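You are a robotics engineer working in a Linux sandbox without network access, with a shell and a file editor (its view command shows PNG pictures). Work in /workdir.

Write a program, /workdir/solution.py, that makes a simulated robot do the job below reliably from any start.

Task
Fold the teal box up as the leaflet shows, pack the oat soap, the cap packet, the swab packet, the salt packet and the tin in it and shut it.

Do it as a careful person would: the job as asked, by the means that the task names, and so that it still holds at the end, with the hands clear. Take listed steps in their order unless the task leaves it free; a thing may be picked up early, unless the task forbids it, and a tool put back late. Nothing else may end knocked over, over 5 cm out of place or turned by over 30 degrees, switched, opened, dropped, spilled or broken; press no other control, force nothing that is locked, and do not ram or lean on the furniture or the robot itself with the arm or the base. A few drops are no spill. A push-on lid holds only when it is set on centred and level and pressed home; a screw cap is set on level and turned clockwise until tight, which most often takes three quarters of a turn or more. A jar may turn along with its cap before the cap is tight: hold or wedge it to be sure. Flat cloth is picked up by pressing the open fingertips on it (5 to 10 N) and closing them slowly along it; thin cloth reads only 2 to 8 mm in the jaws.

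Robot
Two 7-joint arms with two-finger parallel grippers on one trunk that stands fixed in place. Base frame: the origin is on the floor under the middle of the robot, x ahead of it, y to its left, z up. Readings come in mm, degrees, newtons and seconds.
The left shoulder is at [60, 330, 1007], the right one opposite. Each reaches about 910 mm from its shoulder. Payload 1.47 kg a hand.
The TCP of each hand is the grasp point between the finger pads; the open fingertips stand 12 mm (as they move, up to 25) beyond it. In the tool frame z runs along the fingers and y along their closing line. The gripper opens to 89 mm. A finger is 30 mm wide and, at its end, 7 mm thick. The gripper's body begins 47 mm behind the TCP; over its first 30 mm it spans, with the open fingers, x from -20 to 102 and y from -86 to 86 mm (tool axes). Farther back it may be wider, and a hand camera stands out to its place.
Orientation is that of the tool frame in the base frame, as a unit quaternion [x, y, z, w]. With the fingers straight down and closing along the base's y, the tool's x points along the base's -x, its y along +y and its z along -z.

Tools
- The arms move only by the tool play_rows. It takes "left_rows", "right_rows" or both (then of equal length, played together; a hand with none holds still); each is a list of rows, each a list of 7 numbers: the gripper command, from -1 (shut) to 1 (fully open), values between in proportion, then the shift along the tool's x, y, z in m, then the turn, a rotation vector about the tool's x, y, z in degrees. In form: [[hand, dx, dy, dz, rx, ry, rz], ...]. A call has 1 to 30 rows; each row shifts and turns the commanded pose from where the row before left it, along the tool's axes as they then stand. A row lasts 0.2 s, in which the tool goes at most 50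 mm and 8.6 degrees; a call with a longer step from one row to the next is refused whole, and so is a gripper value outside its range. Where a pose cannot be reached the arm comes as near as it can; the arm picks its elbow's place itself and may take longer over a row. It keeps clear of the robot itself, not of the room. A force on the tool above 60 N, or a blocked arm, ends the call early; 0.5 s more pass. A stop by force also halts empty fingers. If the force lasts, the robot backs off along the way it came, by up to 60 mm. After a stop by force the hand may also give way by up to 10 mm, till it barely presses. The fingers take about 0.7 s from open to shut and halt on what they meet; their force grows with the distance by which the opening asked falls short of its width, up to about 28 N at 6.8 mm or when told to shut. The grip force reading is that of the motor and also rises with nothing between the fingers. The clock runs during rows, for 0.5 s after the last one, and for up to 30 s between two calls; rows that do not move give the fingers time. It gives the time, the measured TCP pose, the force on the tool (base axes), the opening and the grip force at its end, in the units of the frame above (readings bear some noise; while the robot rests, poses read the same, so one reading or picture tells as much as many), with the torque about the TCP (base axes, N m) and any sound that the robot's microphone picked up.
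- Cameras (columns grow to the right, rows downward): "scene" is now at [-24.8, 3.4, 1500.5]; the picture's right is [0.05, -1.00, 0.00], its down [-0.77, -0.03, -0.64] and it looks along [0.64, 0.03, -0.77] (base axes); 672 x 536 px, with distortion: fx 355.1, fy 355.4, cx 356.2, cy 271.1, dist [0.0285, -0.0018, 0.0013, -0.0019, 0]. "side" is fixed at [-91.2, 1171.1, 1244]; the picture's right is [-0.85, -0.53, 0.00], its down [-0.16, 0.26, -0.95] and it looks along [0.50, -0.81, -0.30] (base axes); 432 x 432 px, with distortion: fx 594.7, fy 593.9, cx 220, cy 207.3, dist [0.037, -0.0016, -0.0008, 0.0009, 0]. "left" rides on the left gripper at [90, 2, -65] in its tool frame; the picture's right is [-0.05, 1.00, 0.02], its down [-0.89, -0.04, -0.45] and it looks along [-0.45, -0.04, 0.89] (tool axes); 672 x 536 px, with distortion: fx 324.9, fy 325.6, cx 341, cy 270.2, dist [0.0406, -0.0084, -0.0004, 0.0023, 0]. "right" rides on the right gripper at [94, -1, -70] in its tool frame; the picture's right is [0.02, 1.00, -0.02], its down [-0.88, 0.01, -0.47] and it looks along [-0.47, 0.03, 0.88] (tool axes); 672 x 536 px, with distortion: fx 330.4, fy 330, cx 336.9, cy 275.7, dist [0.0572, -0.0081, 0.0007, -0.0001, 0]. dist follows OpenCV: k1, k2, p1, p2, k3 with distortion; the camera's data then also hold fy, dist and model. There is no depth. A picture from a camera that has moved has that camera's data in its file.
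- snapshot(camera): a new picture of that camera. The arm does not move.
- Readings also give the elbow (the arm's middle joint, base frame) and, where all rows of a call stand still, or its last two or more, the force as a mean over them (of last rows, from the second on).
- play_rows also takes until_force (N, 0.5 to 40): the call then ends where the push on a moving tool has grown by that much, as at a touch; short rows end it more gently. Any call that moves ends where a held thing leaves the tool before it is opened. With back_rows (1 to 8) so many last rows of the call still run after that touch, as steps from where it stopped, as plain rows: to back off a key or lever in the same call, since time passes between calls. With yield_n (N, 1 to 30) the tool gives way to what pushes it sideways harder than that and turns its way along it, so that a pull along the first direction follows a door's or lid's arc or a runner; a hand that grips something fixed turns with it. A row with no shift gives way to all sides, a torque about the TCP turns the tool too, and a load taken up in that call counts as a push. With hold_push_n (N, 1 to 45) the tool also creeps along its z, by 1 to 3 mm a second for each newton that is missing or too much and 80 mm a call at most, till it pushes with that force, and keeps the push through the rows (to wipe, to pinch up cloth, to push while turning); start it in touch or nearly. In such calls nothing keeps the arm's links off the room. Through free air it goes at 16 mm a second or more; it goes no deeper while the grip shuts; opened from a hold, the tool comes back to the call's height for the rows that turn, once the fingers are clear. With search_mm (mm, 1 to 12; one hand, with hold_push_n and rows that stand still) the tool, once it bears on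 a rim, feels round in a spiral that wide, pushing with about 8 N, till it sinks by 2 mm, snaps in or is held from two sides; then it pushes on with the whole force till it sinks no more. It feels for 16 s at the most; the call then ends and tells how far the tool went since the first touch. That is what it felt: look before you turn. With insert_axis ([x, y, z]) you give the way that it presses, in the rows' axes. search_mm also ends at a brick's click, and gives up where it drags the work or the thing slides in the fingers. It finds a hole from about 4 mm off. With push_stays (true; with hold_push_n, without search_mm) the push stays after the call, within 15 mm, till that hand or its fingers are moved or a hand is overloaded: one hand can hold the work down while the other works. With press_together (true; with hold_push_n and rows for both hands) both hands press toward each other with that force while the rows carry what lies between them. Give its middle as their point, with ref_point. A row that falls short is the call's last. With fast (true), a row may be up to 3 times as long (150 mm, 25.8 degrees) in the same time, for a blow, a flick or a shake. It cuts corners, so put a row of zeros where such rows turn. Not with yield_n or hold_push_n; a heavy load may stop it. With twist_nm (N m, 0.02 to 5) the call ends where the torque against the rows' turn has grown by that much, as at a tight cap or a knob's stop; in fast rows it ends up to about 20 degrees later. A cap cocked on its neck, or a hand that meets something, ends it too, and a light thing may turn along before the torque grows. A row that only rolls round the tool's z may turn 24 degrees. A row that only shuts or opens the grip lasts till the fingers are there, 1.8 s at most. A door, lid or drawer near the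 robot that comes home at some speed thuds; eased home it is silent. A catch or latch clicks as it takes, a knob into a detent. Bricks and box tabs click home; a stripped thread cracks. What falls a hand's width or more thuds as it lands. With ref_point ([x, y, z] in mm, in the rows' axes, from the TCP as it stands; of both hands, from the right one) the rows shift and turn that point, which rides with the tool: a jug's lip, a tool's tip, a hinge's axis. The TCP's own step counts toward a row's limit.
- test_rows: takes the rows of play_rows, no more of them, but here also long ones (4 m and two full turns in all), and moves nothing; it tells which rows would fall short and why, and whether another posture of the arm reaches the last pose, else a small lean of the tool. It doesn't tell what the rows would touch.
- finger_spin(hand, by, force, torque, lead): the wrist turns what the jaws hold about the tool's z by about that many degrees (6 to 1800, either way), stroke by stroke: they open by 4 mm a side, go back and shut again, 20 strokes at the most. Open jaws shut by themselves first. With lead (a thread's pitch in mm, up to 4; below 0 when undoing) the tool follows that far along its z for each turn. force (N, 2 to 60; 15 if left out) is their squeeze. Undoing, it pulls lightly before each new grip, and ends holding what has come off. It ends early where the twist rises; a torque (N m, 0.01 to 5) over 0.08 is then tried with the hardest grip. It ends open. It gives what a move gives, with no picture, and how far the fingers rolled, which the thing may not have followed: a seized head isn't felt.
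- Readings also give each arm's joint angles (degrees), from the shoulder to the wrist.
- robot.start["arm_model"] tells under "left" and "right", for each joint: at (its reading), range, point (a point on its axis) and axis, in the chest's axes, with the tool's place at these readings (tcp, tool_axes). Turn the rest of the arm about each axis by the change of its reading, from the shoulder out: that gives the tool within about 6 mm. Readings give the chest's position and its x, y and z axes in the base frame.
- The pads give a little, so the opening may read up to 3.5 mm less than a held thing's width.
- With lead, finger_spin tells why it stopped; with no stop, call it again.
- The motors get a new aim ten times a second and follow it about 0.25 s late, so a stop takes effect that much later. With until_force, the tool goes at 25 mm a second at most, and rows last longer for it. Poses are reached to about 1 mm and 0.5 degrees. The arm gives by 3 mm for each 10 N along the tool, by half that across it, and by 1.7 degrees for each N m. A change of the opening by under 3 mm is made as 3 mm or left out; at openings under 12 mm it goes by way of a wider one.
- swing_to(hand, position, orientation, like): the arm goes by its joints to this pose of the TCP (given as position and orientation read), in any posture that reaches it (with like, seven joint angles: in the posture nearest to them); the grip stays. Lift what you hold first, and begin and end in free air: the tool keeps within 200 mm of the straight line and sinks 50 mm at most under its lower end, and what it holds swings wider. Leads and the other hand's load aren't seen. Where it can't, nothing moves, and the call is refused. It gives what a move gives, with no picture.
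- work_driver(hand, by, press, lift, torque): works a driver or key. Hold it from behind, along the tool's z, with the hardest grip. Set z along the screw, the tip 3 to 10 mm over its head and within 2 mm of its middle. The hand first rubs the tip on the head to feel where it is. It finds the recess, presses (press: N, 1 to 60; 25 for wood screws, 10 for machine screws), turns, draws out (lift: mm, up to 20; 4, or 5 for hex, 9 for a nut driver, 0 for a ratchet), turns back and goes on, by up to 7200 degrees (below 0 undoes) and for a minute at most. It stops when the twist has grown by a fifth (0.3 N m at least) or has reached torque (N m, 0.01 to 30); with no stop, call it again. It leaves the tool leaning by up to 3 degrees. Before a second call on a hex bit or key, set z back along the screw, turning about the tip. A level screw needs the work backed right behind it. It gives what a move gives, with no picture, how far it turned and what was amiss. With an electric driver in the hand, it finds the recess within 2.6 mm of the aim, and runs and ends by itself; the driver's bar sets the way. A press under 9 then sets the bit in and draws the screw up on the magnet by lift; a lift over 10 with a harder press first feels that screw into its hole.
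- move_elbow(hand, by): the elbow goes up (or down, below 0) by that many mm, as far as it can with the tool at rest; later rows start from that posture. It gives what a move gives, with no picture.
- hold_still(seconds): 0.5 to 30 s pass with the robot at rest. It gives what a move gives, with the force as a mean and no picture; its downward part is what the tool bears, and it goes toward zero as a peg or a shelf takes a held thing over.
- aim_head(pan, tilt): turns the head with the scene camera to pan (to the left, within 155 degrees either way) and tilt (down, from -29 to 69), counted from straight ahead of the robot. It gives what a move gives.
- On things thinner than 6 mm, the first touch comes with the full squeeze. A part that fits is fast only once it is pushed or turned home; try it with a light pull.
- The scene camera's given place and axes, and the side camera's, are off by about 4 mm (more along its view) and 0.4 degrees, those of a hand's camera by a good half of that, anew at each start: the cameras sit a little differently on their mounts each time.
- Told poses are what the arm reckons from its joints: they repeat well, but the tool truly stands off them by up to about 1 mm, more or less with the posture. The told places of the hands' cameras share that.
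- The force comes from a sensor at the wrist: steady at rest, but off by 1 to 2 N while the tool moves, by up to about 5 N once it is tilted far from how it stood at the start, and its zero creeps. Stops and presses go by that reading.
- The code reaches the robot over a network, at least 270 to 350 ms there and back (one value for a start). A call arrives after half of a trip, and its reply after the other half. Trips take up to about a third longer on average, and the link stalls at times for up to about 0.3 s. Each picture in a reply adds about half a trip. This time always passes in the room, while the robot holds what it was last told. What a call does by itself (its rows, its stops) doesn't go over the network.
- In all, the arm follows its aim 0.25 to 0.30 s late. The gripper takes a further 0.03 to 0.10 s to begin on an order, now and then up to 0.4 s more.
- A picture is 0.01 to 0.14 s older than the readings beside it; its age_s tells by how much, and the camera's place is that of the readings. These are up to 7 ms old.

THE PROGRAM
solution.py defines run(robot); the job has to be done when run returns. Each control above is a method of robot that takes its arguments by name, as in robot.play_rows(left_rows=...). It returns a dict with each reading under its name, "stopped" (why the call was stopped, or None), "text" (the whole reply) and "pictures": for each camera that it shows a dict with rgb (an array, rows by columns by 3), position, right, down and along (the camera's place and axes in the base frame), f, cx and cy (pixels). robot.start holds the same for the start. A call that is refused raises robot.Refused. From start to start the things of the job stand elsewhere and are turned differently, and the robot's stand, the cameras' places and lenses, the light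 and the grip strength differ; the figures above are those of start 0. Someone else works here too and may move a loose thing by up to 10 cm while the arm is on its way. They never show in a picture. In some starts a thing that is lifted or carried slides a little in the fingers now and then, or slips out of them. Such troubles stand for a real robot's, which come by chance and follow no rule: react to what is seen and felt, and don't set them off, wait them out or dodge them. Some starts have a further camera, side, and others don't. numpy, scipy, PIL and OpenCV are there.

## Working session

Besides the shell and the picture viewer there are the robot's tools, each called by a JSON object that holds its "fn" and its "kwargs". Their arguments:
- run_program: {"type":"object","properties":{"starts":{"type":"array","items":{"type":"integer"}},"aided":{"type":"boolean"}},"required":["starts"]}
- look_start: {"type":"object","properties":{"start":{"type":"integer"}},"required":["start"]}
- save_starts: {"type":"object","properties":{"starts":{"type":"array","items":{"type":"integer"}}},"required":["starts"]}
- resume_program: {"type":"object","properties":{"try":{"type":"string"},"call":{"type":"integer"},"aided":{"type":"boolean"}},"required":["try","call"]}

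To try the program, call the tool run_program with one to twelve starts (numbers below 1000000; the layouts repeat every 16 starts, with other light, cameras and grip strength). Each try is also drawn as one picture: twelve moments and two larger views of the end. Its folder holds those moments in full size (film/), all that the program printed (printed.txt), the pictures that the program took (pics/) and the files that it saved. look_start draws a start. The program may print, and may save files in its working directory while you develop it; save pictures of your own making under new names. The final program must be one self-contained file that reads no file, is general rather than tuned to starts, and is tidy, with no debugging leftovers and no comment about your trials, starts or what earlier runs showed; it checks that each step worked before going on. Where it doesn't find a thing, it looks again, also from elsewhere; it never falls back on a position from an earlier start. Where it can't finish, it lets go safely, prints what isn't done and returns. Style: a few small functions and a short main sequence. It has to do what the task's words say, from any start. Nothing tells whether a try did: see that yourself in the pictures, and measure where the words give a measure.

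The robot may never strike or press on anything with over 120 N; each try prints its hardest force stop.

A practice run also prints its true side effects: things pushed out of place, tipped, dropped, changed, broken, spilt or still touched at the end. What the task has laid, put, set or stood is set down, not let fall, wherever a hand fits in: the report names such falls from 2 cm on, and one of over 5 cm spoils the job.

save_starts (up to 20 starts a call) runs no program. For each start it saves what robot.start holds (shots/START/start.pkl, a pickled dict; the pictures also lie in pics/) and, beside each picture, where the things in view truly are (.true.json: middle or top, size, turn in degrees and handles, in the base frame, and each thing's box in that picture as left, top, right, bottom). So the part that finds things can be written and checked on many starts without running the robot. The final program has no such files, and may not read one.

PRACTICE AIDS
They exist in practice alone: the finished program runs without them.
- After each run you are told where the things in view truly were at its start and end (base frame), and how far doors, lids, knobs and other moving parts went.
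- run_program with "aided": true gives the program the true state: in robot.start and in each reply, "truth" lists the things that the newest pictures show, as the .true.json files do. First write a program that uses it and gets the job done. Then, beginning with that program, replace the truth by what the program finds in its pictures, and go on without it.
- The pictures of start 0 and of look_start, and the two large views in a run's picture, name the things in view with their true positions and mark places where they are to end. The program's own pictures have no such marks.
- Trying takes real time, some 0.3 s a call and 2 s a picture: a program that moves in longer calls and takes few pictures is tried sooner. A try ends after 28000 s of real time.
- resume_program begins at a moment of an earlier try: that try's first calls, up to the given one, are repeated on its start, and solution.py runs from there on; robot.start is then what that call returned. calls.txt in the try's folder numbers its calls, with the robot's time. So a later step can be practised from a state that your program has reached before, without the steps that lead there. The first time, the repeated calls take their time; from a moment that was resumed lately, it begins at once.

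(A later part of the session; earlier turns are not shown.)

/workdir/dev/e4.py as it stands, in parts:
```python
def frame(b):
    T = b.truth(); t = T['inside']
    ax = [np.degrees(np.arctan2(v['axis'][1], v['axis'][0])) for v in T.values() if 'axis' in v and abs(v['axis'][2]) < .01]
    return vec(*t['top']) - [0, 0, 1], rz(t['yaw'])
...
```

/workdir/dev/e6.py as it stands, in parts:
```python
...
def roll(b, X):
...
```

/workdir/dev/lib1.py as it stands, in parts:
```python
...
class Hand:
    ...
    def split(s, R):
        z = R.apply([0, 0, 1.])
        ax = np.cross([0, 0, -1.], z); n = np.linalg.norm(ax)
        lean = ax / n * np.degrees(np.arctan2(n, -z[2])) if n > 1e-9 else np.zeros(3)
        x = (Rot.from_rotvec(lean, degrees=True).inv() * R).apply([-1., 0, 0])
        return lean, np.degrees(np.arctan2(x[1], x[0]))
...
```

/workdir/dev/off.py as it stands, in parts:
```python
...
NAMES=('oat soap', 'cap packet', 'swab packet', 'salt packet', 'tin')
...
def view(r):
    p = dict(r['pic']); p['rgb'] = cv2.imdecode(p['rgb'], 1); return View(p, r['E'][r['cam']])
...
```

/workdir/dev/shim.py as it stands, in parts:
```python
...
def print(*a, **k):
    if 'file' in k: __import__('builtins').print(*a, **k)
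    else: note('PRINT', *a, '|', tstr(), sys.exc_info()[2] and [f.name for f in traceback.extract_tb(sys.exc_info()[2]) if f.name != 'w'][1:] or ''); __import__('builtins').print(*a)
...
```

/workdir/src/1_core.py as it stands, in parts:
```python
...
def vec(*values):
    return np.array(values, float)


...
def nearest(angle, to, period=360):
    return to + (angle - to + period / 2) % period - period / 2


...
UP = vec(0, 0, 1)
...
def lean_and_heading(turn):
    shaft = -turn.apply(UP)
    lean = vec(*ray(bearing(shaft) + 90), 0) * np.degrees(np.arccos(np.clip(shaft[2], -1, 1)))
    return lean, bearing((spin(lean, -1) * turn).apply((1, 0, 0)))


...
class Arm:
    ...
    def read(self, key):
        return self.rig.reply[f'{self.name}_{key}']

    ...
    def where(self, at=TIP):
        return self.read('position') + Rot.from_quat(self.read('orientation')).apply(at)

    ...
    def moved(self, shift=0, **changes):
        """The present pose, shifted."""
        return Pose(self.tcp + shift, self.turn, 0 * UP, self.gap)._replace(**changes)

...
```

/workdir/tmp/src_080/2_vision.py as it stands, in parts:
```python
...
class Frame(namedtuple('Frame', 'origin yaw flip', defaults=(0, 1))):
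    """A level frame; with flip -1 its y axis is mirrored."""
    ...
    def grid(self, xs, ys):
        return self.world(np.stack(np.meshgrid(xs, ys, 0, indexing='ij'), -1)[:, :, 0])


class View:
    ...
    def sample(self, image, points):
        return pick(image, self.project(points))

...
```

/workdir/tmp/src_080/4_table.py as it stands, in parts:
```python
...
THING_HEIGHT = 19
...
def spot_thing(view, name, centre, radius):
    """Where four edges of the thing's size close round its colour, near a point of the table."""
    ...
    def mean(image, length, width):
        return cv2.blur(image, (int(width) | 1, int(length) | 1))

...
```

View /workdir/tmp/a.png

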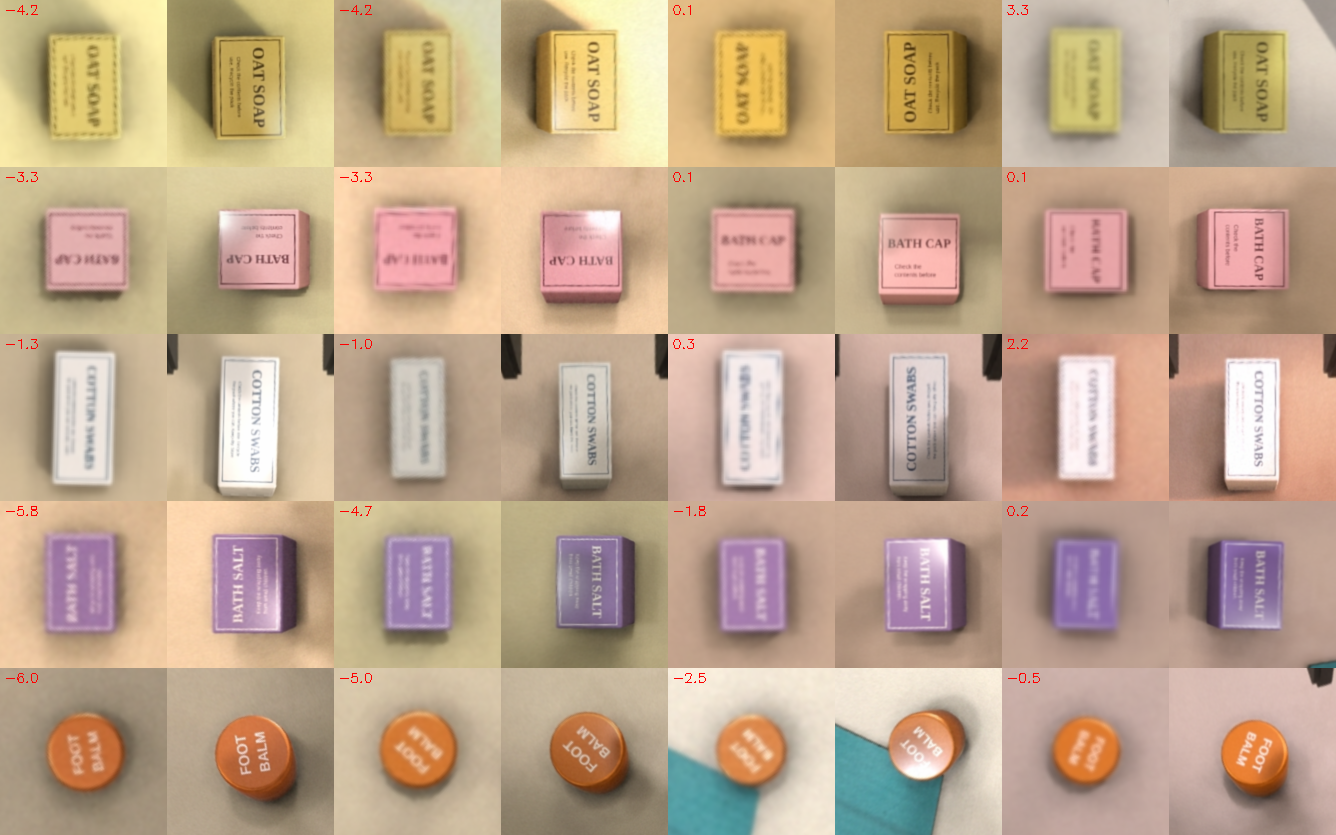

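```bash
cd /workdir && cat > tmp/w3.py <<'E'
exec(open('/workdir/dev/off.py').read())
D=pickle.load(open('tmp/widths.pkl','rb')); O=pickle.load(open('tmp/w2.pkl','rb'))
P=[]
for (run,name,far,near),o in zip(D,O):
    v=view(near); c=near['cam']
    b=spot_thing(v,name,Frame(*o[3]).origin,55)
    turn=Rot.from_quat(near['reply'][c+'_orientation']); head=lean_and_heading(turn)[1]
    ends=abs(nearest(head-o[3][1],0,180))>45
    est=o[5] if ends else o[6]; true=(max if ends else min)(o[2][:2])
    g=Frame(b.frame.origin+THING_HEIGHT*UP,head).grid(np.arange(-12,12.1,.5),np.arange(-55,55.1,.25))
    P.append((run,name,est,true,o[2][2],v.sample(v.rgb,g),b.score))
pickle.dump(P,open('tmp/w3.pkl','wb'))
E
time python3 tmp/w3.py
cat > tmp/w4.py <<'E'
exec(open('/workdir/dev/off.py').read())
P=pickle.load(open('tmp/w3.pkl','rb')); ys=np.arange(0,55.1,.25)
def sides(im,half): 
    p=np.log(im[24-2*half:25+2*half].mean(0)+20); return p[220:],p[220::-1]
def step(im,est,half=8,k=8):
    w=0
    for p in sides(im,half):
        c=np.cumsum(p,0); s=np.linalg.norm(c[2*k:]-2*c[k:-k]+c[:-2*k],axis=1); y=ys[k:-k]+.125
        w+=y[np.argmax(s*(abs(y-est/2-1)<5))]
    return w
def last(im,est,half=8,share=.4):
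    w=0
    for p in sides(im,half):
        s=np.linalg.norm(np.gradient(p,axis=0),axis=1)*(abs(ys-est/2-1)<5)
        w+=ys[s>share*s.max()].max()
    return w
def mono(im,est,half=8):
    w=0
    for p in sides(im,half):
        m=abs(ys-est/2)<6; q=p[m]
        d=np.minimum.accumulate(np.linalg.norm(q-np.median(p[ys<est/2],0),axis=1)[::-1])[::-1]
        w+=ys[m][np.argmax(np.gradient(d))]
    return w
for lab,f in [('step8',step),('step12',partial(step,k=12)),('step16',partial(step,k=16)),('step24',partial(step,k=24)),('last.4',last),('last.3',partial(last,share=.3)),('mono',mono)]:
    print(lab)
    for n in NAMES:
        e=[f(p[5],p[2])-p[3] for p in P if p[1]==n]
        print('  ',n,np.percentile(e,(0,2,5,25,50,75,95,98,100)))
E
python3 tmp/w4.py
```

```text
step8
   oat soap [-6.5 -6.2 -4.8 -3.2 -2.4 -1.4  0.2  0.2  0.5]
   cap packet [-6.  -5.2 -4.8 -2.2 -1.8 -1.4 -0.2 -0.2  0. ]
   swab packet [-4.2 -2.2 -1.7 -0.8 -0.6 -0.4  0.   0.2  0.5]
   salt packet [-8.2 -7.1 -5.5 -4.8 -4.2 -2.5 -1.2 -0.9 -0.8]
   tin [-7.2 -5.2 -4.8 -3.5 -2.5 -1.9 -1.  -0.9 -0.8]
step12
   oat soap [-7.2 -5.3 -3.9 -2.5 -1.5 -0.5  0.4  0.5  0.5]
   cap packet [-5.8 -5.  -4.6 -2.  -1.5 -1.2  0.3  1.6  1.8]
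   swab packet [-3.8 -2.6 -2.  -1.  -0.8 -0.5 -0.2  0.2  0.5]
   salt packet [-5.2 -5.2 -4.9 -4.  -2.  -1.1  0.   0.   4. ]
   tin [-7.2 -5.2 -5.  -3.5 -2.5 -1.8 -0.8 -0.6 -0.2]
step16
   oat soap [-6.8 -4.2 -3.9 -2.2 -1.5 -0.5  0.2  0.5  1. ]
   cap packet [-6.  -5.  -4.5 -2.2 -1.5 -0.8  3.1  7.1  9. ]
   swab packet [-3.8 -2.7 -2.  -1.2 -1.2 -0.8 -0.5  0.   0. ]
   salt packet [-5.  -4.8 -4.6 -2.6 -2.  -1.1  0.8  1.3  4. ]
   tin [-7.2 -5.4 -5.  -3.5 -2.5 -1.5  0.6  1.6  2.2]
step24
   oat soap [-4.5 -4.2 -4.  -2.2 -1.5 -0.8  0.2  0.4  1.2]
   cap packet [-8.  -5.5 -3.8 -2.2 -2.  -0.4  4.8  8.9 10.5]
   swab packet [-4.  -2.7 -2.2 -1.5 -1.2 -0.9 -0.5 -0.3  0. ]
   salt packet [-4.  -3.2 -3.1 -2.1 -1.8 -1.1  4.   4.1 10.8]
   tin [-7.2 -5.5 -5.1 -3.4 -2.2 -1.5  1.6  3.   3.2]
last.4
   oat soap [-4.5 -2.8 -2.7 -2.  -0.9  0.5  1.   1.8  2.2]
   cap packet [-3.8 -3.5 -2.8 -1.  -0.5 -0.2  0.8  1.1  1.8]
   swab packet [-1.2 -0.9 -0.5  0.2  0.5  0.8  1.5  1.8  2. ]
   salt packet [-3.2 -2.8 -2.5 -1.6 -0.8 -0.2  0.5  0.9  1.2]
   tin [-3.  -2.1 -2.  -1.  -0.5  0.   3.1  4.5  5. ]
last.3
   oat soap [-3.2 -2.2 -2.  -1.  -0.4  1.   1.5  2.2  2.5]
   cap packet [-3.2 -2.5 -1.6 -0.8 -0.5  0.   1.6  2.2  2.8]
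   swab packet [-0.8 -0.7 -0.5  0.5  0.8  1.2  2.7  2.9  3.2]
   salt packet [-2.  -1.5 -1.1 -0.5  0.   0.8  1.4  1.8  2.5]
   tin [-1.5 -1.4 -1.2 -0.8 -0.2  0.2  4.2  5.   5.5]
mono
   oat soap [-6.8 -4.7 -4.2 -2.8 -2.  -1.5 -0.5  0.2  0.8]
   cap packet [-6.5 -5.4 -4.8 -2.2 -2.  -1.7 -0.4  0.   1.8]
   swab packet [-2.2 -2.2 -2.  -1.2 -1.  -0.7  0.   0.2  0.2]
   salt packet [-5.  -4.9 -4.6 -3.2 -2.2 -1.5 -0.9 -0.6 -0.2]
   tin [-13.  -12.3 -10.1  -4.2  -3.   -1.8  -0.8   1.    3.5]
real	1m15.894s
user	1m14.429s
sys	0m1.309s
```

```bash
cd /workdir && cat > tmp/w5.py <<'E'
exec(open('/workdir/dev/off.py').read())
P=pickle.load(open('tmp/w3.pkl','rb'))
cols=[]
for n in NAMES[:4]:
    rows=[]
    for p in sorted([p for p in P if p[1]==n],key=lambda p:p[4])[:76]:
        pr=p[5][8:41].mean(0); h=int(p[3]*2)
        seg=np.vstack([pr[220-h-36:220-h+36],pr[220+h-35:220+h+37]])
        im=np.repeat(np.repeat(seg[None],10,0),2,1); im[:3,[72,2*107+1]]=(255,0,0); rows.append(im)
    c=np.vstack(rows); cols.append(np.vstack([c,np.zeros((760-len(c),288,3))]))
cv2.imwrite('tmp/a.png',np.uint8(np.hstack(cols))[...,::-1])
E
python3 tmp/w5.py
```

```text
(no output)
```

View /workdir/tmp/a.png

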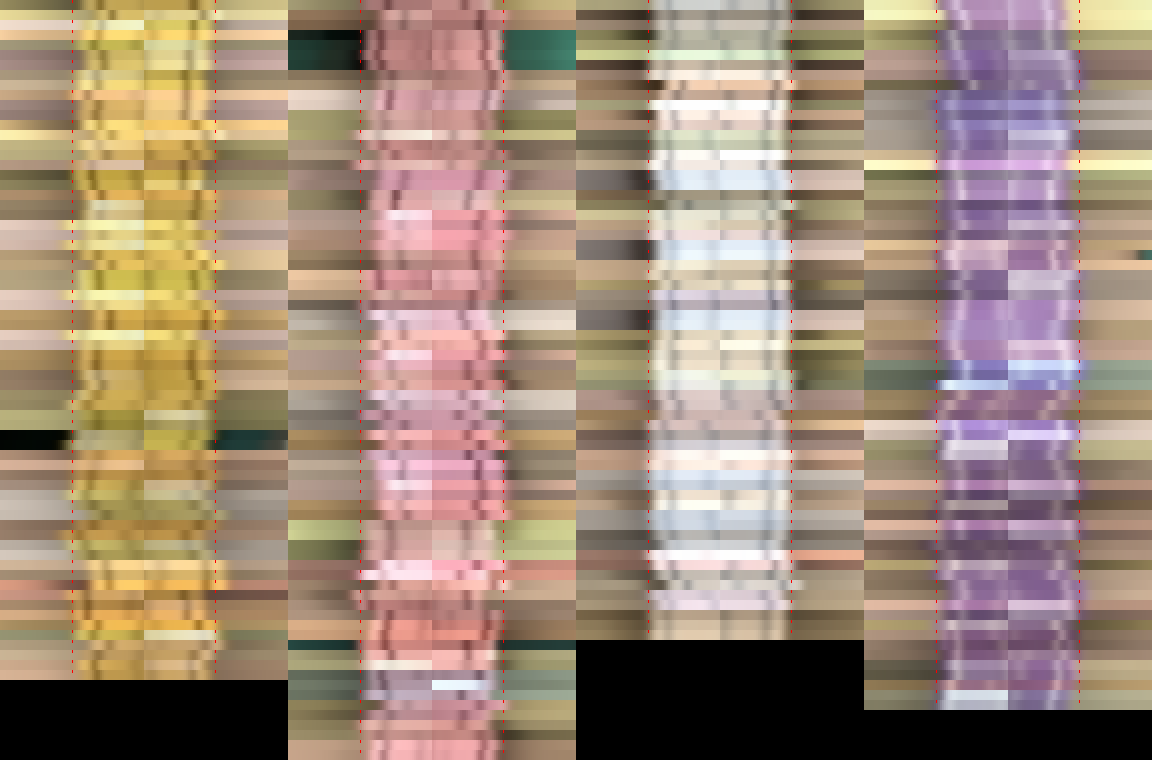

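```bash
cd /workdir && cat > tmp/w4.py <<'E'
exec(open('/workdir/dev/off.py').read())
P=pickle.load(open('tmp/w3.pkl','rb')); ys=np.arange(0,55.1,.25)
def ridge(im,est,name,half=12,k=5):
    w=0; p=im[24-2*half:25+2*half].mean((0,2))*(1 if 'salt' in name else -1)
    for q in p[220:],p[220::-1]:
        s=q-np.maximum(np.roll(q,k),np.roll(q,-k))
        w+=ys[np.argmax(s*(abs(ys-est/2+2.5)<4))]
    return w
for k in 4,6:
  for n in NAMES[:4]:
    Q=[p for p in P if p[1]==n]; w=vec(*[ridge(p[5],p[2],n,k=k) for p in Q]); t=vec(*[p[3] for p in Q]); h=vec(*[p[4] for p in Q])
    print(k,n,'diff',np.percentile(w-t,(0,2,5,25,50,75,95,98,100)),'ratio',np.percentile(100*w/t,(0,5,50,95,100)), {int(a):round(float(np.median((w-t)[h==a])),1) for a in np.unique(h)})
    print('     ',{int(a):round(float(np.median((w-t)[t==a])),1) for a in np.unique(t)})
E
python3 tmp/w4.py
```

```text
4 oat soap diff [-7.  -6.9 -6.8 -6.1 -5.8 -5.5 -4.5 -3.  -0.2] ratio [85.3 89.4 90.5 92.7 99.6] {19: -6.5, 20: -6.0, 21: -5.2}
      {39: -5.8, 58: -5.8, 59: -4.5, 60: -5.5, 62: -5.2, 63: -6.0, 65: -5.8, 66: -6.8, 67: -6.0}
4 cap packet diff [-9.8 -9.1 -9.  -8.2 -8.2 -5.7 -4.8 -4.6 -2. ] ratio [80.5 82.  83.5 90.5 96. ] {18: -8.2}
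      {50: -8.2}
4 swab packet diff [-7.8 -7.1 -6.2 -5.8 -5.5 -5.  -1.5 -1.5 -0.8] ratio [80.9 81.7 84.4 95.3 97.7] {17: -5.0, 18: -5.5, 19: -5.5}
      {31: -4.5, 32: -4.8, 33: -5.5, 34: -5.4, 35: -5.8, 36: -5.8, 73: -7.5}
4 salt packet diff [-9.  -7.3 -6.6 -5.8 -5.2 -4.8 -4.2 -4.1 -4. ] ratio [84.2 88.3 90.7 92.  93. ] {19: -6.0, 20: -5.2, 21: -4.8}
      {37: -5.5, 52: -4.5, 53: -4.2, 54: -5.4, 55: -5.2, 56: -5.1, 57: -4.8, 58: -5.8, 59: -6.4, 60: -5.4}
6 oat soap diff [-7.  -6.9 -6.8 -6.1 -5.8 -5.5 -2.1 -0.8 -0.2] ratio [84.6 89.2 90.5 96.7 99.6] {19: -6.5, 20: -5.8, 21: -5.5}
      {39: -6.0, 58: -6.0, 59: -0.2, 60: -5.8, 62: -5.2, 63: -6.0, 65: -5.5, 66: -6.8, 67: -5.9}
6 cap packet diff [-9.8 -9.2 -9.  -8.3 -8.2 -5.9 -2.7 -1.8 -1.5] ratio [80.5 82.  83.5 94.6 97. ] {18: -8.2}
      {50: -8.2}
6 swab packet diff [-7.8 -7.1 -6.2 -6.  -5.5 -2.  -1.  -0.6  2.8] ratio [ 80.9  82.4  83.9  96.9 108.9] {17: -5.2, 18: -5.5, 19: -5.5}
      {31: -5.0, 32: -2.0, 33: -5.2, 34: -5.2, 35: -6.0, 36: -6.0, 73: -7.5}
6 salt packet diff [-9.2 -8.5 -6.9 -5.8 -5.2 -4.8 -4.2 -4.1 -4. ] ratio [82.2 87.5 90.7 92.  93. ] {19: -5.9, 20: -5.2, 21: -4.8}
      {37: -5.8, 52: -4.5, 53: -4.4, 54: -5.4, 55: -5.2, 56: -5.1, 57: -5.0, 58: -5.8, 59: -6.4, 60: -5.2}
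```

```bash
cd /workdir && cat > tmp/w4.py <<'E'
exec(open('/workdir/dev/off.py').read())
P=pickle.load(open('tmp/w3.pkl','rb')); Y=np.arange(-55,55.1,.25); ys=Y[220:]
def last(im,est,half=12,share=.3,win=5):
    w=0; p=np.log(im[24-2*half:25+2*half].mean(0)+20)
    for q in p[220:],p[220::-1]:
        s=np.linalg.norm(np.gradient(q,axis=0),axis=1)*(abs(ys-est/2)<win)
        w+=ys[s>share*s.max()].max()
    return w
def sharp(im,est,half=12,share=.3,win=6,k=25):
    from scipy.ndimage import median_filter
    w=0; p=np.log(im[24-2*half:25+2*half].mean(0)+20)
    g=np.gradient(p,axis=0); g=np.linalg.norm(g-median_filter(g,(k,1)),axis=1)
    for s in g[220:],g[220::-1]:
        s=s*(abs(ys-est/2)<win)
        w+=ys[s>share*s.max()].max()
    return w
def tint(im,est,half=12,win=5):
    p=im[24-2*half:25+2*half].mean(0)+1; r,g,b=p.T; t=np.c_[r-b,2*g-r-b]/p.sum(1)[:,None]
    g=np.linalg.norm(np.gradient(cv2.blur(t,(1,7)),axis=0),axis=1)
    return sum(ys[np.argmax(s*(abs(ys-est/2-1)<win))] for s in (g[220:],g[220::-1]))
for lab,f in [('last.3',last),('last.25',partial(last,share=.25)),('last.2',partial(last,share=.2)),('sharp.3',sharp),('sharp.2',partial(sharp,share=.2)),('sharp.15',partial(sharp,share=.15)),('tint',tint),('max(last.3,est)',lambda im,e:max(e,last(im,e))),('max(last.35,est)',lambda im,e:max(e,last(im,e,share=.35)))]:
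    print(lab)
    for n in NAMES:
        e=[f(p[5],p[2])-p[3] for p in P if p[1]==n]
        print('  ',n.ljust(12),np.percentile(e,(0,2,5,25,50,75,95,98,100)))
E
python3 tmp/w4.py
```

```text
last.3
   oat soap     [-2.5 -2.4 -2.2 -1.  -0.2  1.   1.5  2.2  2.5]
   cap packet   [-3.5 -2.5 -1.6 -0.8 -0.5  0.   1.3  2.4  3.2]
   swab packet  [-0.8 -0.7 -0.5  0.5  0.8  1.2  2.7  3.   3.2]
   salt packet  [-1.8 -1.2 -1.  -0.4  0.   0.6  1.1  1.5  2. ]
   tin          [-1.5 -1.5 -1.4 -0.6  0.   0.8  4.   4.6  5.2]
last.25
   oat soap     [-2.2 -2.  -1.8 -0.8  0.   1.5  2.   2.8  4.8]
   cap packet   [-3.2 -2.1 -1.5 -0.5 -0.2  0.5  2.1  2.8  3.8]
   swab packet  [-0.8 -0.6 -0.2  0.5  0.8  1.8  3.5  3.7  3.8]
   salt packet  [-1.8 -0.9 -0.8  0.   0.5  1.   1.8  2.3  3. ]
   tin          [-1.2 -1.  -1.  -0.4  0.2  1.8  4.1  4.9  5.5]
last.2
   oat soap     [-1.8 -1.4 -0.8 -0.2  0.2  1.8  5.1  5.8  8.5]
   cap packet   [-2.2 -1.4 -1.2 -0.2  0.2  1.5  3.2  3.8  4. ]
   swab packet  [-0.8 -0.6  0.   0.8  1.2  2.9  4.   4.6  5.2]
   salt packet  [-1.2 -0.5 -0.2  0.5  1.   1.2  2.2  3.7  4.8]
   tin          [-1.  -0.6 -0.5  0.2  1.2  3.6  5.1  5.4  5.8]
sharp.3
   oat soap     [-2.2 -2.2 -2.2 -1.  -0.4  0.8  1.4  2.1  2.5]
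   cap packet   [-2.5 -2.  -1.2 -0.8 -0.2  0.   0.8  1.2  1.8]
   swab packet  [-0.8 -0.6 -0.2  0.5  0.8  1.2  1.7  2.2  2.2]
   salt packet  [-3.  -2.5 -2.5 -1.5 -0.8 -0.1  0.8  1.   1.2]
   tin          [-3.8 -2.  -1.9 -1.  -0.8 -0.2  0.5  0.6  1. ]
sharp.2
   oat soap     [-1.8 -1.7 -1.1 -0.2  0.2  1.2  2.   2.5  3.2]
   cap packet   [-2.2 -1.1 -1.  -0.2  0.   0.5  1.6  2.5  3.5]
   swab packet  [-0.8 -0.6  0.   0.8  1.   1.6  3.   3.4  3.5]
   salt packet  [-1.8 -1.5 -1.  -0.5  0.2  0.5  1.2  1.6  1.8]
   tin          [-3.5 -1.6 -1.5 -0.8 -0.5  0.   1.8  3.5  3.8]
sharp.15
   oat soap     [-1.  -0.8 -0.4  0.   0.5  1.5  2.2  3.   3.5]
   cap packet   [-2.  -1.  -1.  -0.2  0.2  0.8  2.4  3.2  5.5]
   swab packet  [-0.2 -0.2  0.   1.   1.2  2.   3.8  3.8  4. ]
   salt packet  [-1.5 -1.1 -0.8  0.   0.5  0.8  1.6  2.   2.2]
   tin          [-1.2 -1.2 -1.1 -0.8 -0.2  0.5  4.   4.2  4.8]
tint
   oat soap     [-4.2 -4.2 -4.  -1.8 -0.8  0.   0.8  1.8  2.5]
   cap packet   [-4.8 -3.4 -2.4 -1.6 -1.2 -0.8  0.5  0.8  0.8]
   swab packet  [-2.2 -1.9 -1.5 -0.8 -0.5 -0.2  0.2  0.5  0.8]
   salt packet  [-2.8 -2.2 -1.6 -0.8 -0.2  0.2  0.5  0.8  0.8]
   tin          [-8.  -5.  -4.5 -3.2 -3.  -2.5 -1.4 -1.2 -1.2]
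max(last.3,est)
   oat soap     [-2.2 -1.7 -1.2 -0.2  0.7  1.2  2.4  3.   3.3]
   cap packet   [-2.5 -1.5 -1.5  0.1  0.1  0.1  1.3  2.4  3.2]
   swab packet  [0.  0.  0.1 0.5 0.8 1.2 2.7 3.  3.2]
   salt packet  [-1.8 -1.2 -1.  -0.4  0.2  0.6  1.1  1.5  2. ]
   tin          [-1.5 -1.5 -1.4 -0.6  0.   0.8  4.   4.6  5.2]
max(last.35,est)
   oat soap     [-4.2 -2.  -1.7 -0.7  0.5  1.   2.4  3.   3.3]
   cap packet   [-2.5 -1.6 -1.5  0.1  0.1  0.1  1.   1.4  2. ]
   swab packet  [-0.1  0.   0.1  0.4  0.8  0.8  1.5  1.9  2. ]
   salt packet  [-2.  -1.9 -1.5 -0.8  0.   0.2  0.9  1.4  1.5]
   tin          [-2.  -1.8 -1.5 -0.8 -0.2  0.2  3.   4.5  5. ]
```

```bash
cd /workdir && ls runs/081_start310/pics | wc -l; ls runs/081_start310/pics | tail -70 | tr '\n' ' '; grep -n snapshot runs/081_start310/calls.txt | tail -30 | tr '\n' ' '; ls runs/081_start310
```

```text
276
568_left.json 568_left.png 569_scene.json 569_scene.png 570_left.json 570_left.png 571_right.json 571_right.png 577_right.json 577_right.png 579_right.json 579_right.png 594_left.json 594_left.png 595_scene.json 595_scene.png 596_left.json 596_left.png 597_right.json 597_right.png 601_left.json 601_left.png 603_left.json 603_left.png 615_left.json 615_left.png 616_scene.json 616_scene.png 617_left.json 617_left.png 618_right.json 618_right.png 624_right.json 624_right.png 626_right.json 626_right.png 641_left.json 641_left.png 642_scene.json 642_scene.png 643_left.json 643_left.png 644_right.json 644_right.png 648_left.json 648_left.png 649_scene.json 649_scene.png 650_left.json 650_left.png 651_right.json 651_right.png 655_left.json 655_left.png 656_scene.json 656_scene.png 657_left.json 657_left.png 658_right.json 658_right.png 662_left.json 662_left.png 663_scene.json 663_scene.png 664_left.json 664_left.png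 665_right.json 665_right.png 669_left.json 669_left.png detail.txt
log.txt
pics
printed.txt
solution.pygrep: runs/081_start310/calls.txt: No such file or directory
```

```bash
cd /workdir && ls runs/081_start310/pics/*.png | xargs -n1 basename | awk -F_ '($1>20&&$1<45)||($1>476&&$1<500)' | tr '\n' ' '; python3 - <<'E'
import cv2,numpy as np,glob
fs=[f for f in sorted(glob.glob('/workdir/runs/081_start310/pics/*left.png')) if (lambda n:26<n<44 or 478<n<497)(int(f.split('/')[-1][:3]))]
ims=[]
for f in fs:
    im=cv2.imread(f); b,g,r=cv2.split(im.astype(float)); m=cv2.blur(((r-g>35)&(abs(b-g)<25)).astype(float),(31,31)); y,x=np.unravel_index(cv2.GaussianBlur(m,(0,0),15).argmax(),m.shape)
    c=cv2.resize(cv2.getRectSubPix(im,(140,140),(float(x),float(y))),None,fx=2,fy=2); cv2.putText(c,f[-12:-4],(2,14),0,.5,(0,0,255)); ims.append(c)
cv2.imwrite('/workdir/tmp/a.png',np.hstack(ims))
E
```

```text
021_right.png 024_right.png 032_scene.png 033_scene.png 038_left.png 041_left.png 478_scene.png 479_left.png 480_right.png 485_scene.png 486_left.png 487_right.png 496_scene.png 497_left.png 498_right.png 
```

View /workdir/tmp/a.png

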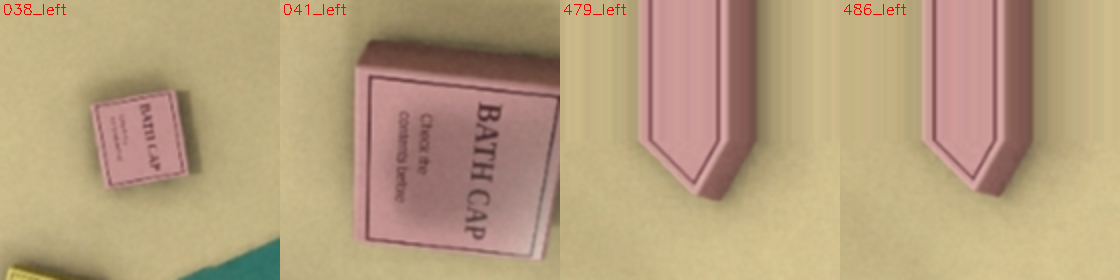

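```bash
cd /workdir && python3 - <<'E'
import cv2,numpy as np,glob
fs=[f'/workdir/runs/081_start310/pics/{n}_left.png' for n in (641,648,655)]
cv2.imwrite('/workdir/tmp/a.png',np.hstack([cv2.resize(cv2.imread(f)[160:380,226:446],None,fx=2,fy=2) for f in fs]))
E
```

```text
(no output)
```

View /workdir/tmp/a.png

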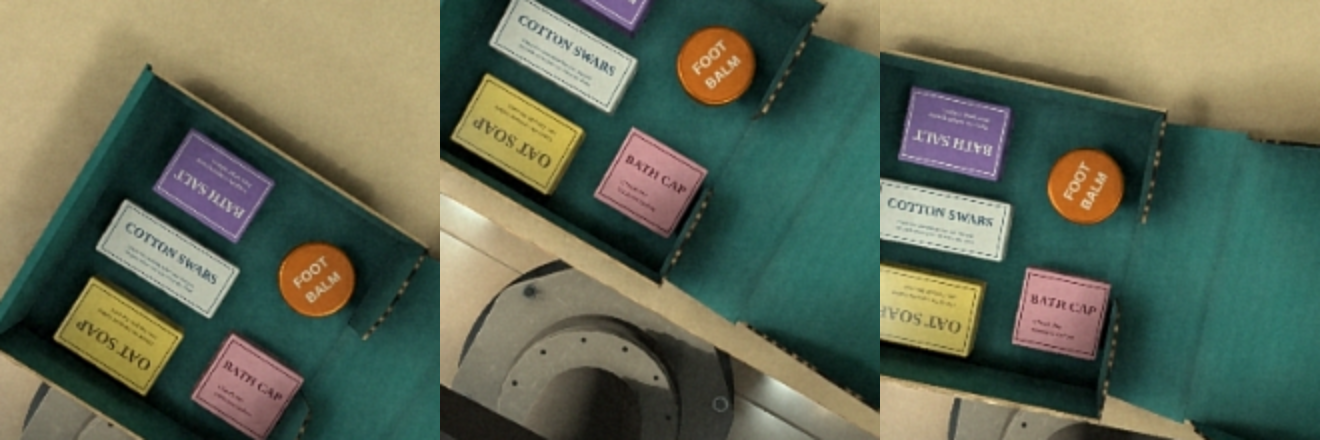

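```bash
cd /workdir && cat > tmp/w3b.py <<'E'
exec(open('/workdir/dev/off.py').read())
D=pickle.load(open('tmp/widths.pkl','rb')); O=pickle.load(open('tmp/w2.pkl','rb'))
P=[]
for (run,name,far,near),o in zip(D,O):
    v=view(far); fr=Frame(*o[3])
    ims=[v.sample(v.rgb,fr.moved(19*UP,q).grid(np.arange(0,55.1,.25),np.arange(-12,12.1,.5))).mean(1) for q in (0,180,90,270)]
    P.append((run,name,o[5],o[6],sorted(o[2][:2])[::-1],ims))
pickle.dump(P,open('tmp/w3b.pkl','wb'))
E
python3 tmp/w3b.py; cat > tmp/w6.py <<'E'
exec(open('/workdir/tmp/w4.py').read().split('for lab')[0])
F=pickle.load(open('tmp/w3b.pkl','rb'))
def flast(f,share,win=5):
    r=[]
    for q,e in zip(f[5],(f[2],f[2],f[3],f[3])):
        s=np.linalg.norm(np.gradient(np.log(q+20),axis=0),axis=1)*(abs(ys-e/2)<win)
        r.append(ys[s>share*s.max()].max())
    return sum(r)/(f[2]+f[3])
def ftint(f,win=5):
    r=[]
    for q,e in zip(f[5],(f[2],f[2],f[3],f[3])):
        t=np.log(q+20); t-=.85*t.mean(1,keepdims=True)
        s=np.linalg.norm(np.gradient(t,axis=0),axis=1)*(abs(ys-e/2)<win)
        r.append(np.average(ys,weights=s**2))
    return sum(r)/(f[2]+f[3])
for lab,fn in [('far.5',lambda p,f:p[2]*flast(f,.5)),('far.7',lambda p,f:p[2]*flast(f,.7)),('ftint',lambda p,f:p[2]*ftint(f)),('ftint7',lambda p,f:p[2]*ftint(f,7)),
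   ('avg',lambda p,f:(p[2]*flast(f,.5)+last(p[5],p[2]))/2)]:
    print(lab)
    for n in NAMES:
        e=[fn(p,f)-p[3] for p,f in zip(P,F) if p[1]==n]
        print('  ',n.ljust(12),np.percentile(e,(0,2,5,25,50,75,95,98,100)))
E
python3 tmp/w6.py
```

```text
far.5
   oat soap     [-1.2  0.7  1.4  1.9  2.8  4.8  6.   6.4  7.4]
   cap packet   [0.9 1.1 1.4 1.8 2.4 3.2 4.6 5.  5.9]
   swab packet  [0.3 0.7 0.9 1.4 1.7 1.9 2.7 2.8 3.3]
   salt packet  [0.2 0.4 0.8 1.7 2.3 2.8 5.  5.3 5.6]
   tin          [-0.3  0.1  0.2  1.   1.8  2.8  4.9  5.4  5.8]
far.7
   oat soap     [-1.8 -1.3  0.1  1.   1.6  2.6  4.   4.5  4.7]
   cap packet   [-1.5 -0.2  0.6  1.1  1.5  1.9  2.8  3.4  3.6]
   swab packet  [0.1 0.5 0.5 1.  1.2 1.3 2.1 2.2 2.2]
   salt packet  [-3.4 -2.8 -2.1 -0.3  0.6  1.   1.9  2.2  2.2]
   tin          [-1.8 -1.5 -1.2 -0.6 -0.1  1.   2.1  2.9  4.9]
ftint
   oat soap     [-3.2 -2.6 -2.1 -1.5 -0.9 -0.3  0.7  2.7  3.8]
   cap packet   [-2.4 -2.3 -2.  -1.  -0.3  0.3  1.5  1.7  2. ]
   swab packet  [-0.6 -0.3 -0.3  0.1  0.4  0.5  0.9  1.   1.1]
   salt packet  [-1.6 -1.5 -1.2 -0.7 -0.2  0.2  0.8  0.9  0.9]
   tin          [-4.7 -4.5 -4.3 -4.  -3.6 -3.2 -2.6 -1.9 -1.4]
ftint7
   oat soap     [-3.1 -2.6 -2.1 -1.5 -0.9 -0.2  0.6  2.8  4. ]
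   cap packet   [-2.4 -2.1 -1.7 -1.1 -0.4  0.2  1.7  1.8  2. ]
   swab packet  [-0.5 -0.3 -0.3  0.1  0.4  0.6  1.   1.1  1.2]
   salt packet  [-2.1 -1.3 -1.  -0.7 -0.3  0.2  0.8  0.9  0.9]
   tin          [-5.1 -4.8 -4.6 -4.2 -3.7 -3.3 -2.7 -1.9 -1.4]
avg
   oat soap     [-1.7 -0.4 -0.3  0.4  1.2  3.1  3.7  3.8  4.1]
   cap packet   [-0.9 -0.7 -0.1  0.6  1.   1.6  2.8  3.3  3.9]
   swab packet  [0.1 0.1 0.2 1.  1.2 1.5 2.5 2.5 2.6]
   salt packet  [-0.8 -0.   0.1  0.7  1.3  1.8  2.6  2.9  3. ]
   tin          [-0.6 -0.5 -0.3  0.2  0.9  2.1  3.6  3.9  4.4]
```

```bash
cd /workdir && cat > tmp/w6.py <<'E'
exec(open('/workdir/tmp/w4.py').read().split('for lab')[0])
F=pickle.load(open('tmp/w3b.pkl','rb'))
def peak(profs,ests,share,win=5):
    r=[]
    for q,e in zip(profs,ests):
        s=np.linalg.norm(np.gradient(cv2.GaussianBlur(np.log(q+20),(1,0),2,sigmaY=SG),axis=0),axis=1)*(abs(ys-e/2)<win)
        r.append(ys[(s>share*s.max())&(s==maximum_filter1d(s,5))].max())
    return sum(r)/sum(ests)*2
def fp(p,f,sh): return p[2]*peak(f[5],(f[2],f[2],f[3],f[3]),sh)
def npk(p,f,sh):
    m=p[5].mean(0); return p[2]*peak((m[220:],m[220::-1]),(p[2],p[2]),sh)
for SG in 1.5,:
 for lab,fn in [(f'{g.__name__} {sh}',partial(g,sh=sh)) for g in (fp,npk) for sh in (.25,.35,.5)]:
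    print(lab,SG)
    for n in NAMES[:4]:
        e=[fn(p,f)-p[3] for p,f in zip(P,F) if p[1]==n]
        print('  ',n.ljust(12),np.percentile(e,(0,2,5,25,50,75,95,98,100)))
E
python3 tmp/w6.py
```

```text
fp 0.25 1.5
   oat soap     [-0.2  1.3  1.4  3.8  5.5  7.2  9.9 10.9 11.5]
   cap packet   [-0.2 -0.2  0.1  2.6  4.4  6.2  9.1  9.4  9.5]
   swab packet  [-0.4 -0.3 -0.   0.5  1.4  2.5  2.9  2.9  6.6]
   salt packet  [-2.8 -2.3 -1.6  1.1  3.6  5.4  8.3 10.3 11.2]
fp 0.35 1.5
   oat soap     [-0.6 -0.5 -0.3  0.7  2.7  4.1  7.8  8.9  9.6]
   cap packet   [-0.9 -0.5 -0.3  0.1  2.3  4.2  5.3  7.2  7.4]
   swab packet  [-0.5 -0.4 -0.3  0.1  0.4  1.1  2.6  2.8  2.9]
   salt packet  [-2.8 -2.4 -2.3 -1.4  0.4  1.4  3.8  4.7  6. ]
fp 0.5 1.5
   oat soap     [-2.8 -1.1 -0.6 -0.2  0.4  2.3  4.3  4.8  8.1]
   cap packet   [-0.9 -0.5 -0.4 -0.1  0.1  1.4  2.4  3.2  3.8]
   swab packet  [-0.5 -0.4 -0.4  0.1  0.2  0.4  1.2  1.3  1.3]
   salt packet  [-2.8 -2.7 -2.4 -2.1 -1.6 -0.9  1.4  1.8  3.2]
npk 0.25 1.5
   oat soap     [-3.5 -3.2 -2.4 -1.5 -1.1 -0.2  0.8  3.2  4.2]
   cap packet   [-3.8 -2.8 -2.5 -2.  -1.8 -0.2  1.3  2.1  2.5]
   swab packet  [-2.2 -2.1 -1.7 -1.  -0.5  0.6  2.2  2.9  3.8]
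   salt packet  [-5.2 -4.5 -3.6 -2.  -1.5 -0.5  0.9  1.1  1.8]
npk 0.35 1.5
   oat soap     [-4.  -3.5 -3.2 -2.  -1.2 -0.5  0.2  0.5  0.5]
   cap packet   [-4.5 -3.5 -2.8 -2.  -1.8 -1.2  0.2  0.8  2.3]
   swab packet  [-2.2 -2.1 -1.7 -1.  -0.8 -0.5  0.2  1.6  2. ]
   salt packet  [-5.2 -4.5 -3.6 -2.2 -1.5 -1.  -0.1  0.9  1. ]
npk 0.5 1.5
   oat soap     [-5.2 -3.5 -3.5 -3.  -2.  -1.  -0.2  0.3  0.5]
   cap packet   [-6.5 -4.6 -3.6 -2.2 -1.8 -1.5 -0.2 -0.1  0. ]
   swab packet  [-2.2 -2.1 -1.7 -1.  -0.8 -0.5 -0.   0.2  0.5]
   salt packet  [-5.2 -4.8 -4.1 -3.2 -2.8 -1.7 -1.  -0.7 -0.2]
```

```bash
cd /workdir && cat > tmp/w6.py <<'E'
exec(open('/workdir/tmp/w4.py').read().split('for lab')[0])
Q=[p for p in P if p[1]!='tin']; t=vec(*[p[3] for p in Q]); est=vec(*[p[2] for p in Q]); nm=np.array([p[1][:3] for p in Q])
lim=np.select([nm=='cap',nm=='swa',nm=='sal'],[5.6,6.5,7.5],12); pb=np.select([nm=='cap',nm=='oat'],[.4,0],.05)
def risk(cmd):
    r=0
    for j in (-.4,0,.4):
        s=t-cmd+j
        for _ in range(3): s=np.where(s<1.2,s+3.05,s)
        r+=vec(np.mean(((s>1.4)&(s<2.5))*.3*pb),np.mean(np.interp(s-lim,(-.6,0,2),(0,.05,.2))))/3
    return 100*r*6
R=[]
for lab,w in [('est',est*0)]+[(f'last{sh}',vec(*[last(p[5],p[2],share=sh) for p in Q])) for sh in (.25,.3,.35,.4)]+[(f'sharp{sh}',vec(*[sharp(p[5],p[2],share=sh) for p in Q])) for sh in (.2,.3)]:
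    for d in (-.5,0,.5,1):
        for s0 in (2.8,3,3.3,3.6,4,4.3):
            r=risk(np.maximum(est,w-d)-s0); R.append((round(r.sum(),2),lab,d,s0,r.round(2).tolist()))
for r in sorted(R)[:14]: print(r)
for r in [r for r in R if r[1]=='est' and r[2]==0]: print(r)
E
python3 tmp/w6.py
```

```text
(np.float64(1.01), 'sharp0.3', 0, 4, [0.51, 0.51])
(np.float64(1.14), 'sharp0.3', 0, 4.3, [0.29, 0.85])
(np.float64(1.15), 'sharp0.3', 0.5, 3.6, [0.55, 0.6])
(np.float64(1.21), 'sharp0.3', 1, 3.3, [0.41, 0.8])
(np.float64(1.29), 'sharp0.3', 0.5, 4, [0.15, 1.14])
(np.float64(1.37), 'sharp0.3', -0.5, 4.3, [1.02, 0.35])
(np.float64(1.41), 'last0.35', 0, 4, [0.61, 0.8])
(np.float64(1.41), 'sharp0.2', 0, 4.3, [0.84, 0.57])
(np.float64(1.45), 'sharp0.3', 0.5, 3.3, [1.1, 0.35])
(np.float64(1.46), 'sharp0.3', 1, 3.6, [0.22, 1.25])
(np.float64(1.48), 'last0.3', 0, 4, [0.84, 0.65])
(np.float64(1.49), 'last0.35', -0.5, 4.3, [0.91, 0.58])
(np.float64(1.49), 'last0.35', 0.5, 3.6, [0.55, 0.94])
(np.float64(1.49), 'last0.4', 0, 4, [0.38, 1.12])
(np.float64(9.9), 'est', 0, 2.8, [6.58, 3.32])
(np.float64(10.16), 'est', 0, 3, [6.16, 4.0])
(np.float64(5.26), 'est', 0, 3.3, [0.18, 5.08])
(np.float64(6.26), 'est', 0, 3.6, [0.1, 6.16])
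(np.float64(7.72), 'est', 0, 4, [0.0, 7.72])
(np.float64(8.84), 'est', 0, 4.3, [0.0, 8.84])
```

```bash
cd /workdir && cat > tmp/w7.py <<'E'
exec(open('/workdir/tmp/w6.py').read().split('R=[]')[0])
R=[]
for lab,w in [(f'last{sh} win{win} h{h}',vec(*[last(p[5],p[2],share=sh,win=win,half=h) for p in Q])) for sh in (.25,.3,.35) for win in (3,4,5) for h in (8,12)]:
    for d in (0,1,1.5):
        for s0 in (3.2,3.4,3.6,3.8,4):
            r=risk(np.where(w>est+d,w,est)-s0); R.append((round(float(r.sum()),2),lab,d,s0,r.round(2).tolist()))
for r in sorted(R)[:8]: print(r)
for r in sorted([r for r in R if r[2]==0])[:4]: print(r)
w=vec(*[last(p[5],p[2],share=.3,win=4) for p in Q])
for p,x in zip(Q,w):
    if p[1][:3]=='cap' and abs(x-50)>1.2: print(p[0],round(p[2],1),x,round(float(p[6]),2))
E
python3 tmp/w7.py
```

```text
(0.76, 'last0.35 win3 h12', 1.5, 3.4, [0.37, 0.4])
(0.79, 'last0.35 win3 h8', 1.5, 3.4, [0.41, 0.38])
(0.82, 'last0.35 win4 h12', 1.5, 3.4, [0.42, 0.4])
(0.85, 'last0.35 win3 h8', 1.5, 3.6, [0.34, 0.51])
(0.85, 'last0.35 win4 h8', 1.5, 3.4, [0.46, 0.38])
(0.85, 'last0.35 win5 h12', 1.5, 3.4, [0.45, 0.4])
(0.86, 'last0.35 win3 h12', 1.5, 3.6, [0.33, 0.53])
(0.87, 'last0.35 win5 h8', 1.5, 3.4, [0.48, 0.38])
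(1.33, 'last0.35 win3 h8', 0, 3.8, [0.77, 0.55])
(1.34, 'last0.35 win4 h8', 0, 3.8, [0.81, 0.54])
(1.35, 'last0.35 win5 h8', 0, 3.8, [0.82, 0.54])
(1.36, 'last0.35 win5 h8', 0, 4, [0.61, 0.75])
071_start193 50.1 48.75 0.97
071_start198 50.1 46.5 0.97
071_start202 50.1 47.5 0.96
071_start202 50.1 48.25 0.98
076_start216 46.7 48.5 0.93
076_start216 50.1 48.5 0.94
076_start217 50.1 51.25 0.95
076_start220 46.7 48.5 0.91
076_start220 46.7 47.5 0.94
078_start217 50.1 51.5 0.96
078_start217 50.1 51.25 0.97
078_start220 46.7 48.5 0.91
078_start220 46.7 48.5 0.93
080_start250 50.1 48.75 0.95
081_start313 50.1 52.5 0.93
081_start318 50.1 52.25 0.96
081_start318 50.1 53.25 0.97
```

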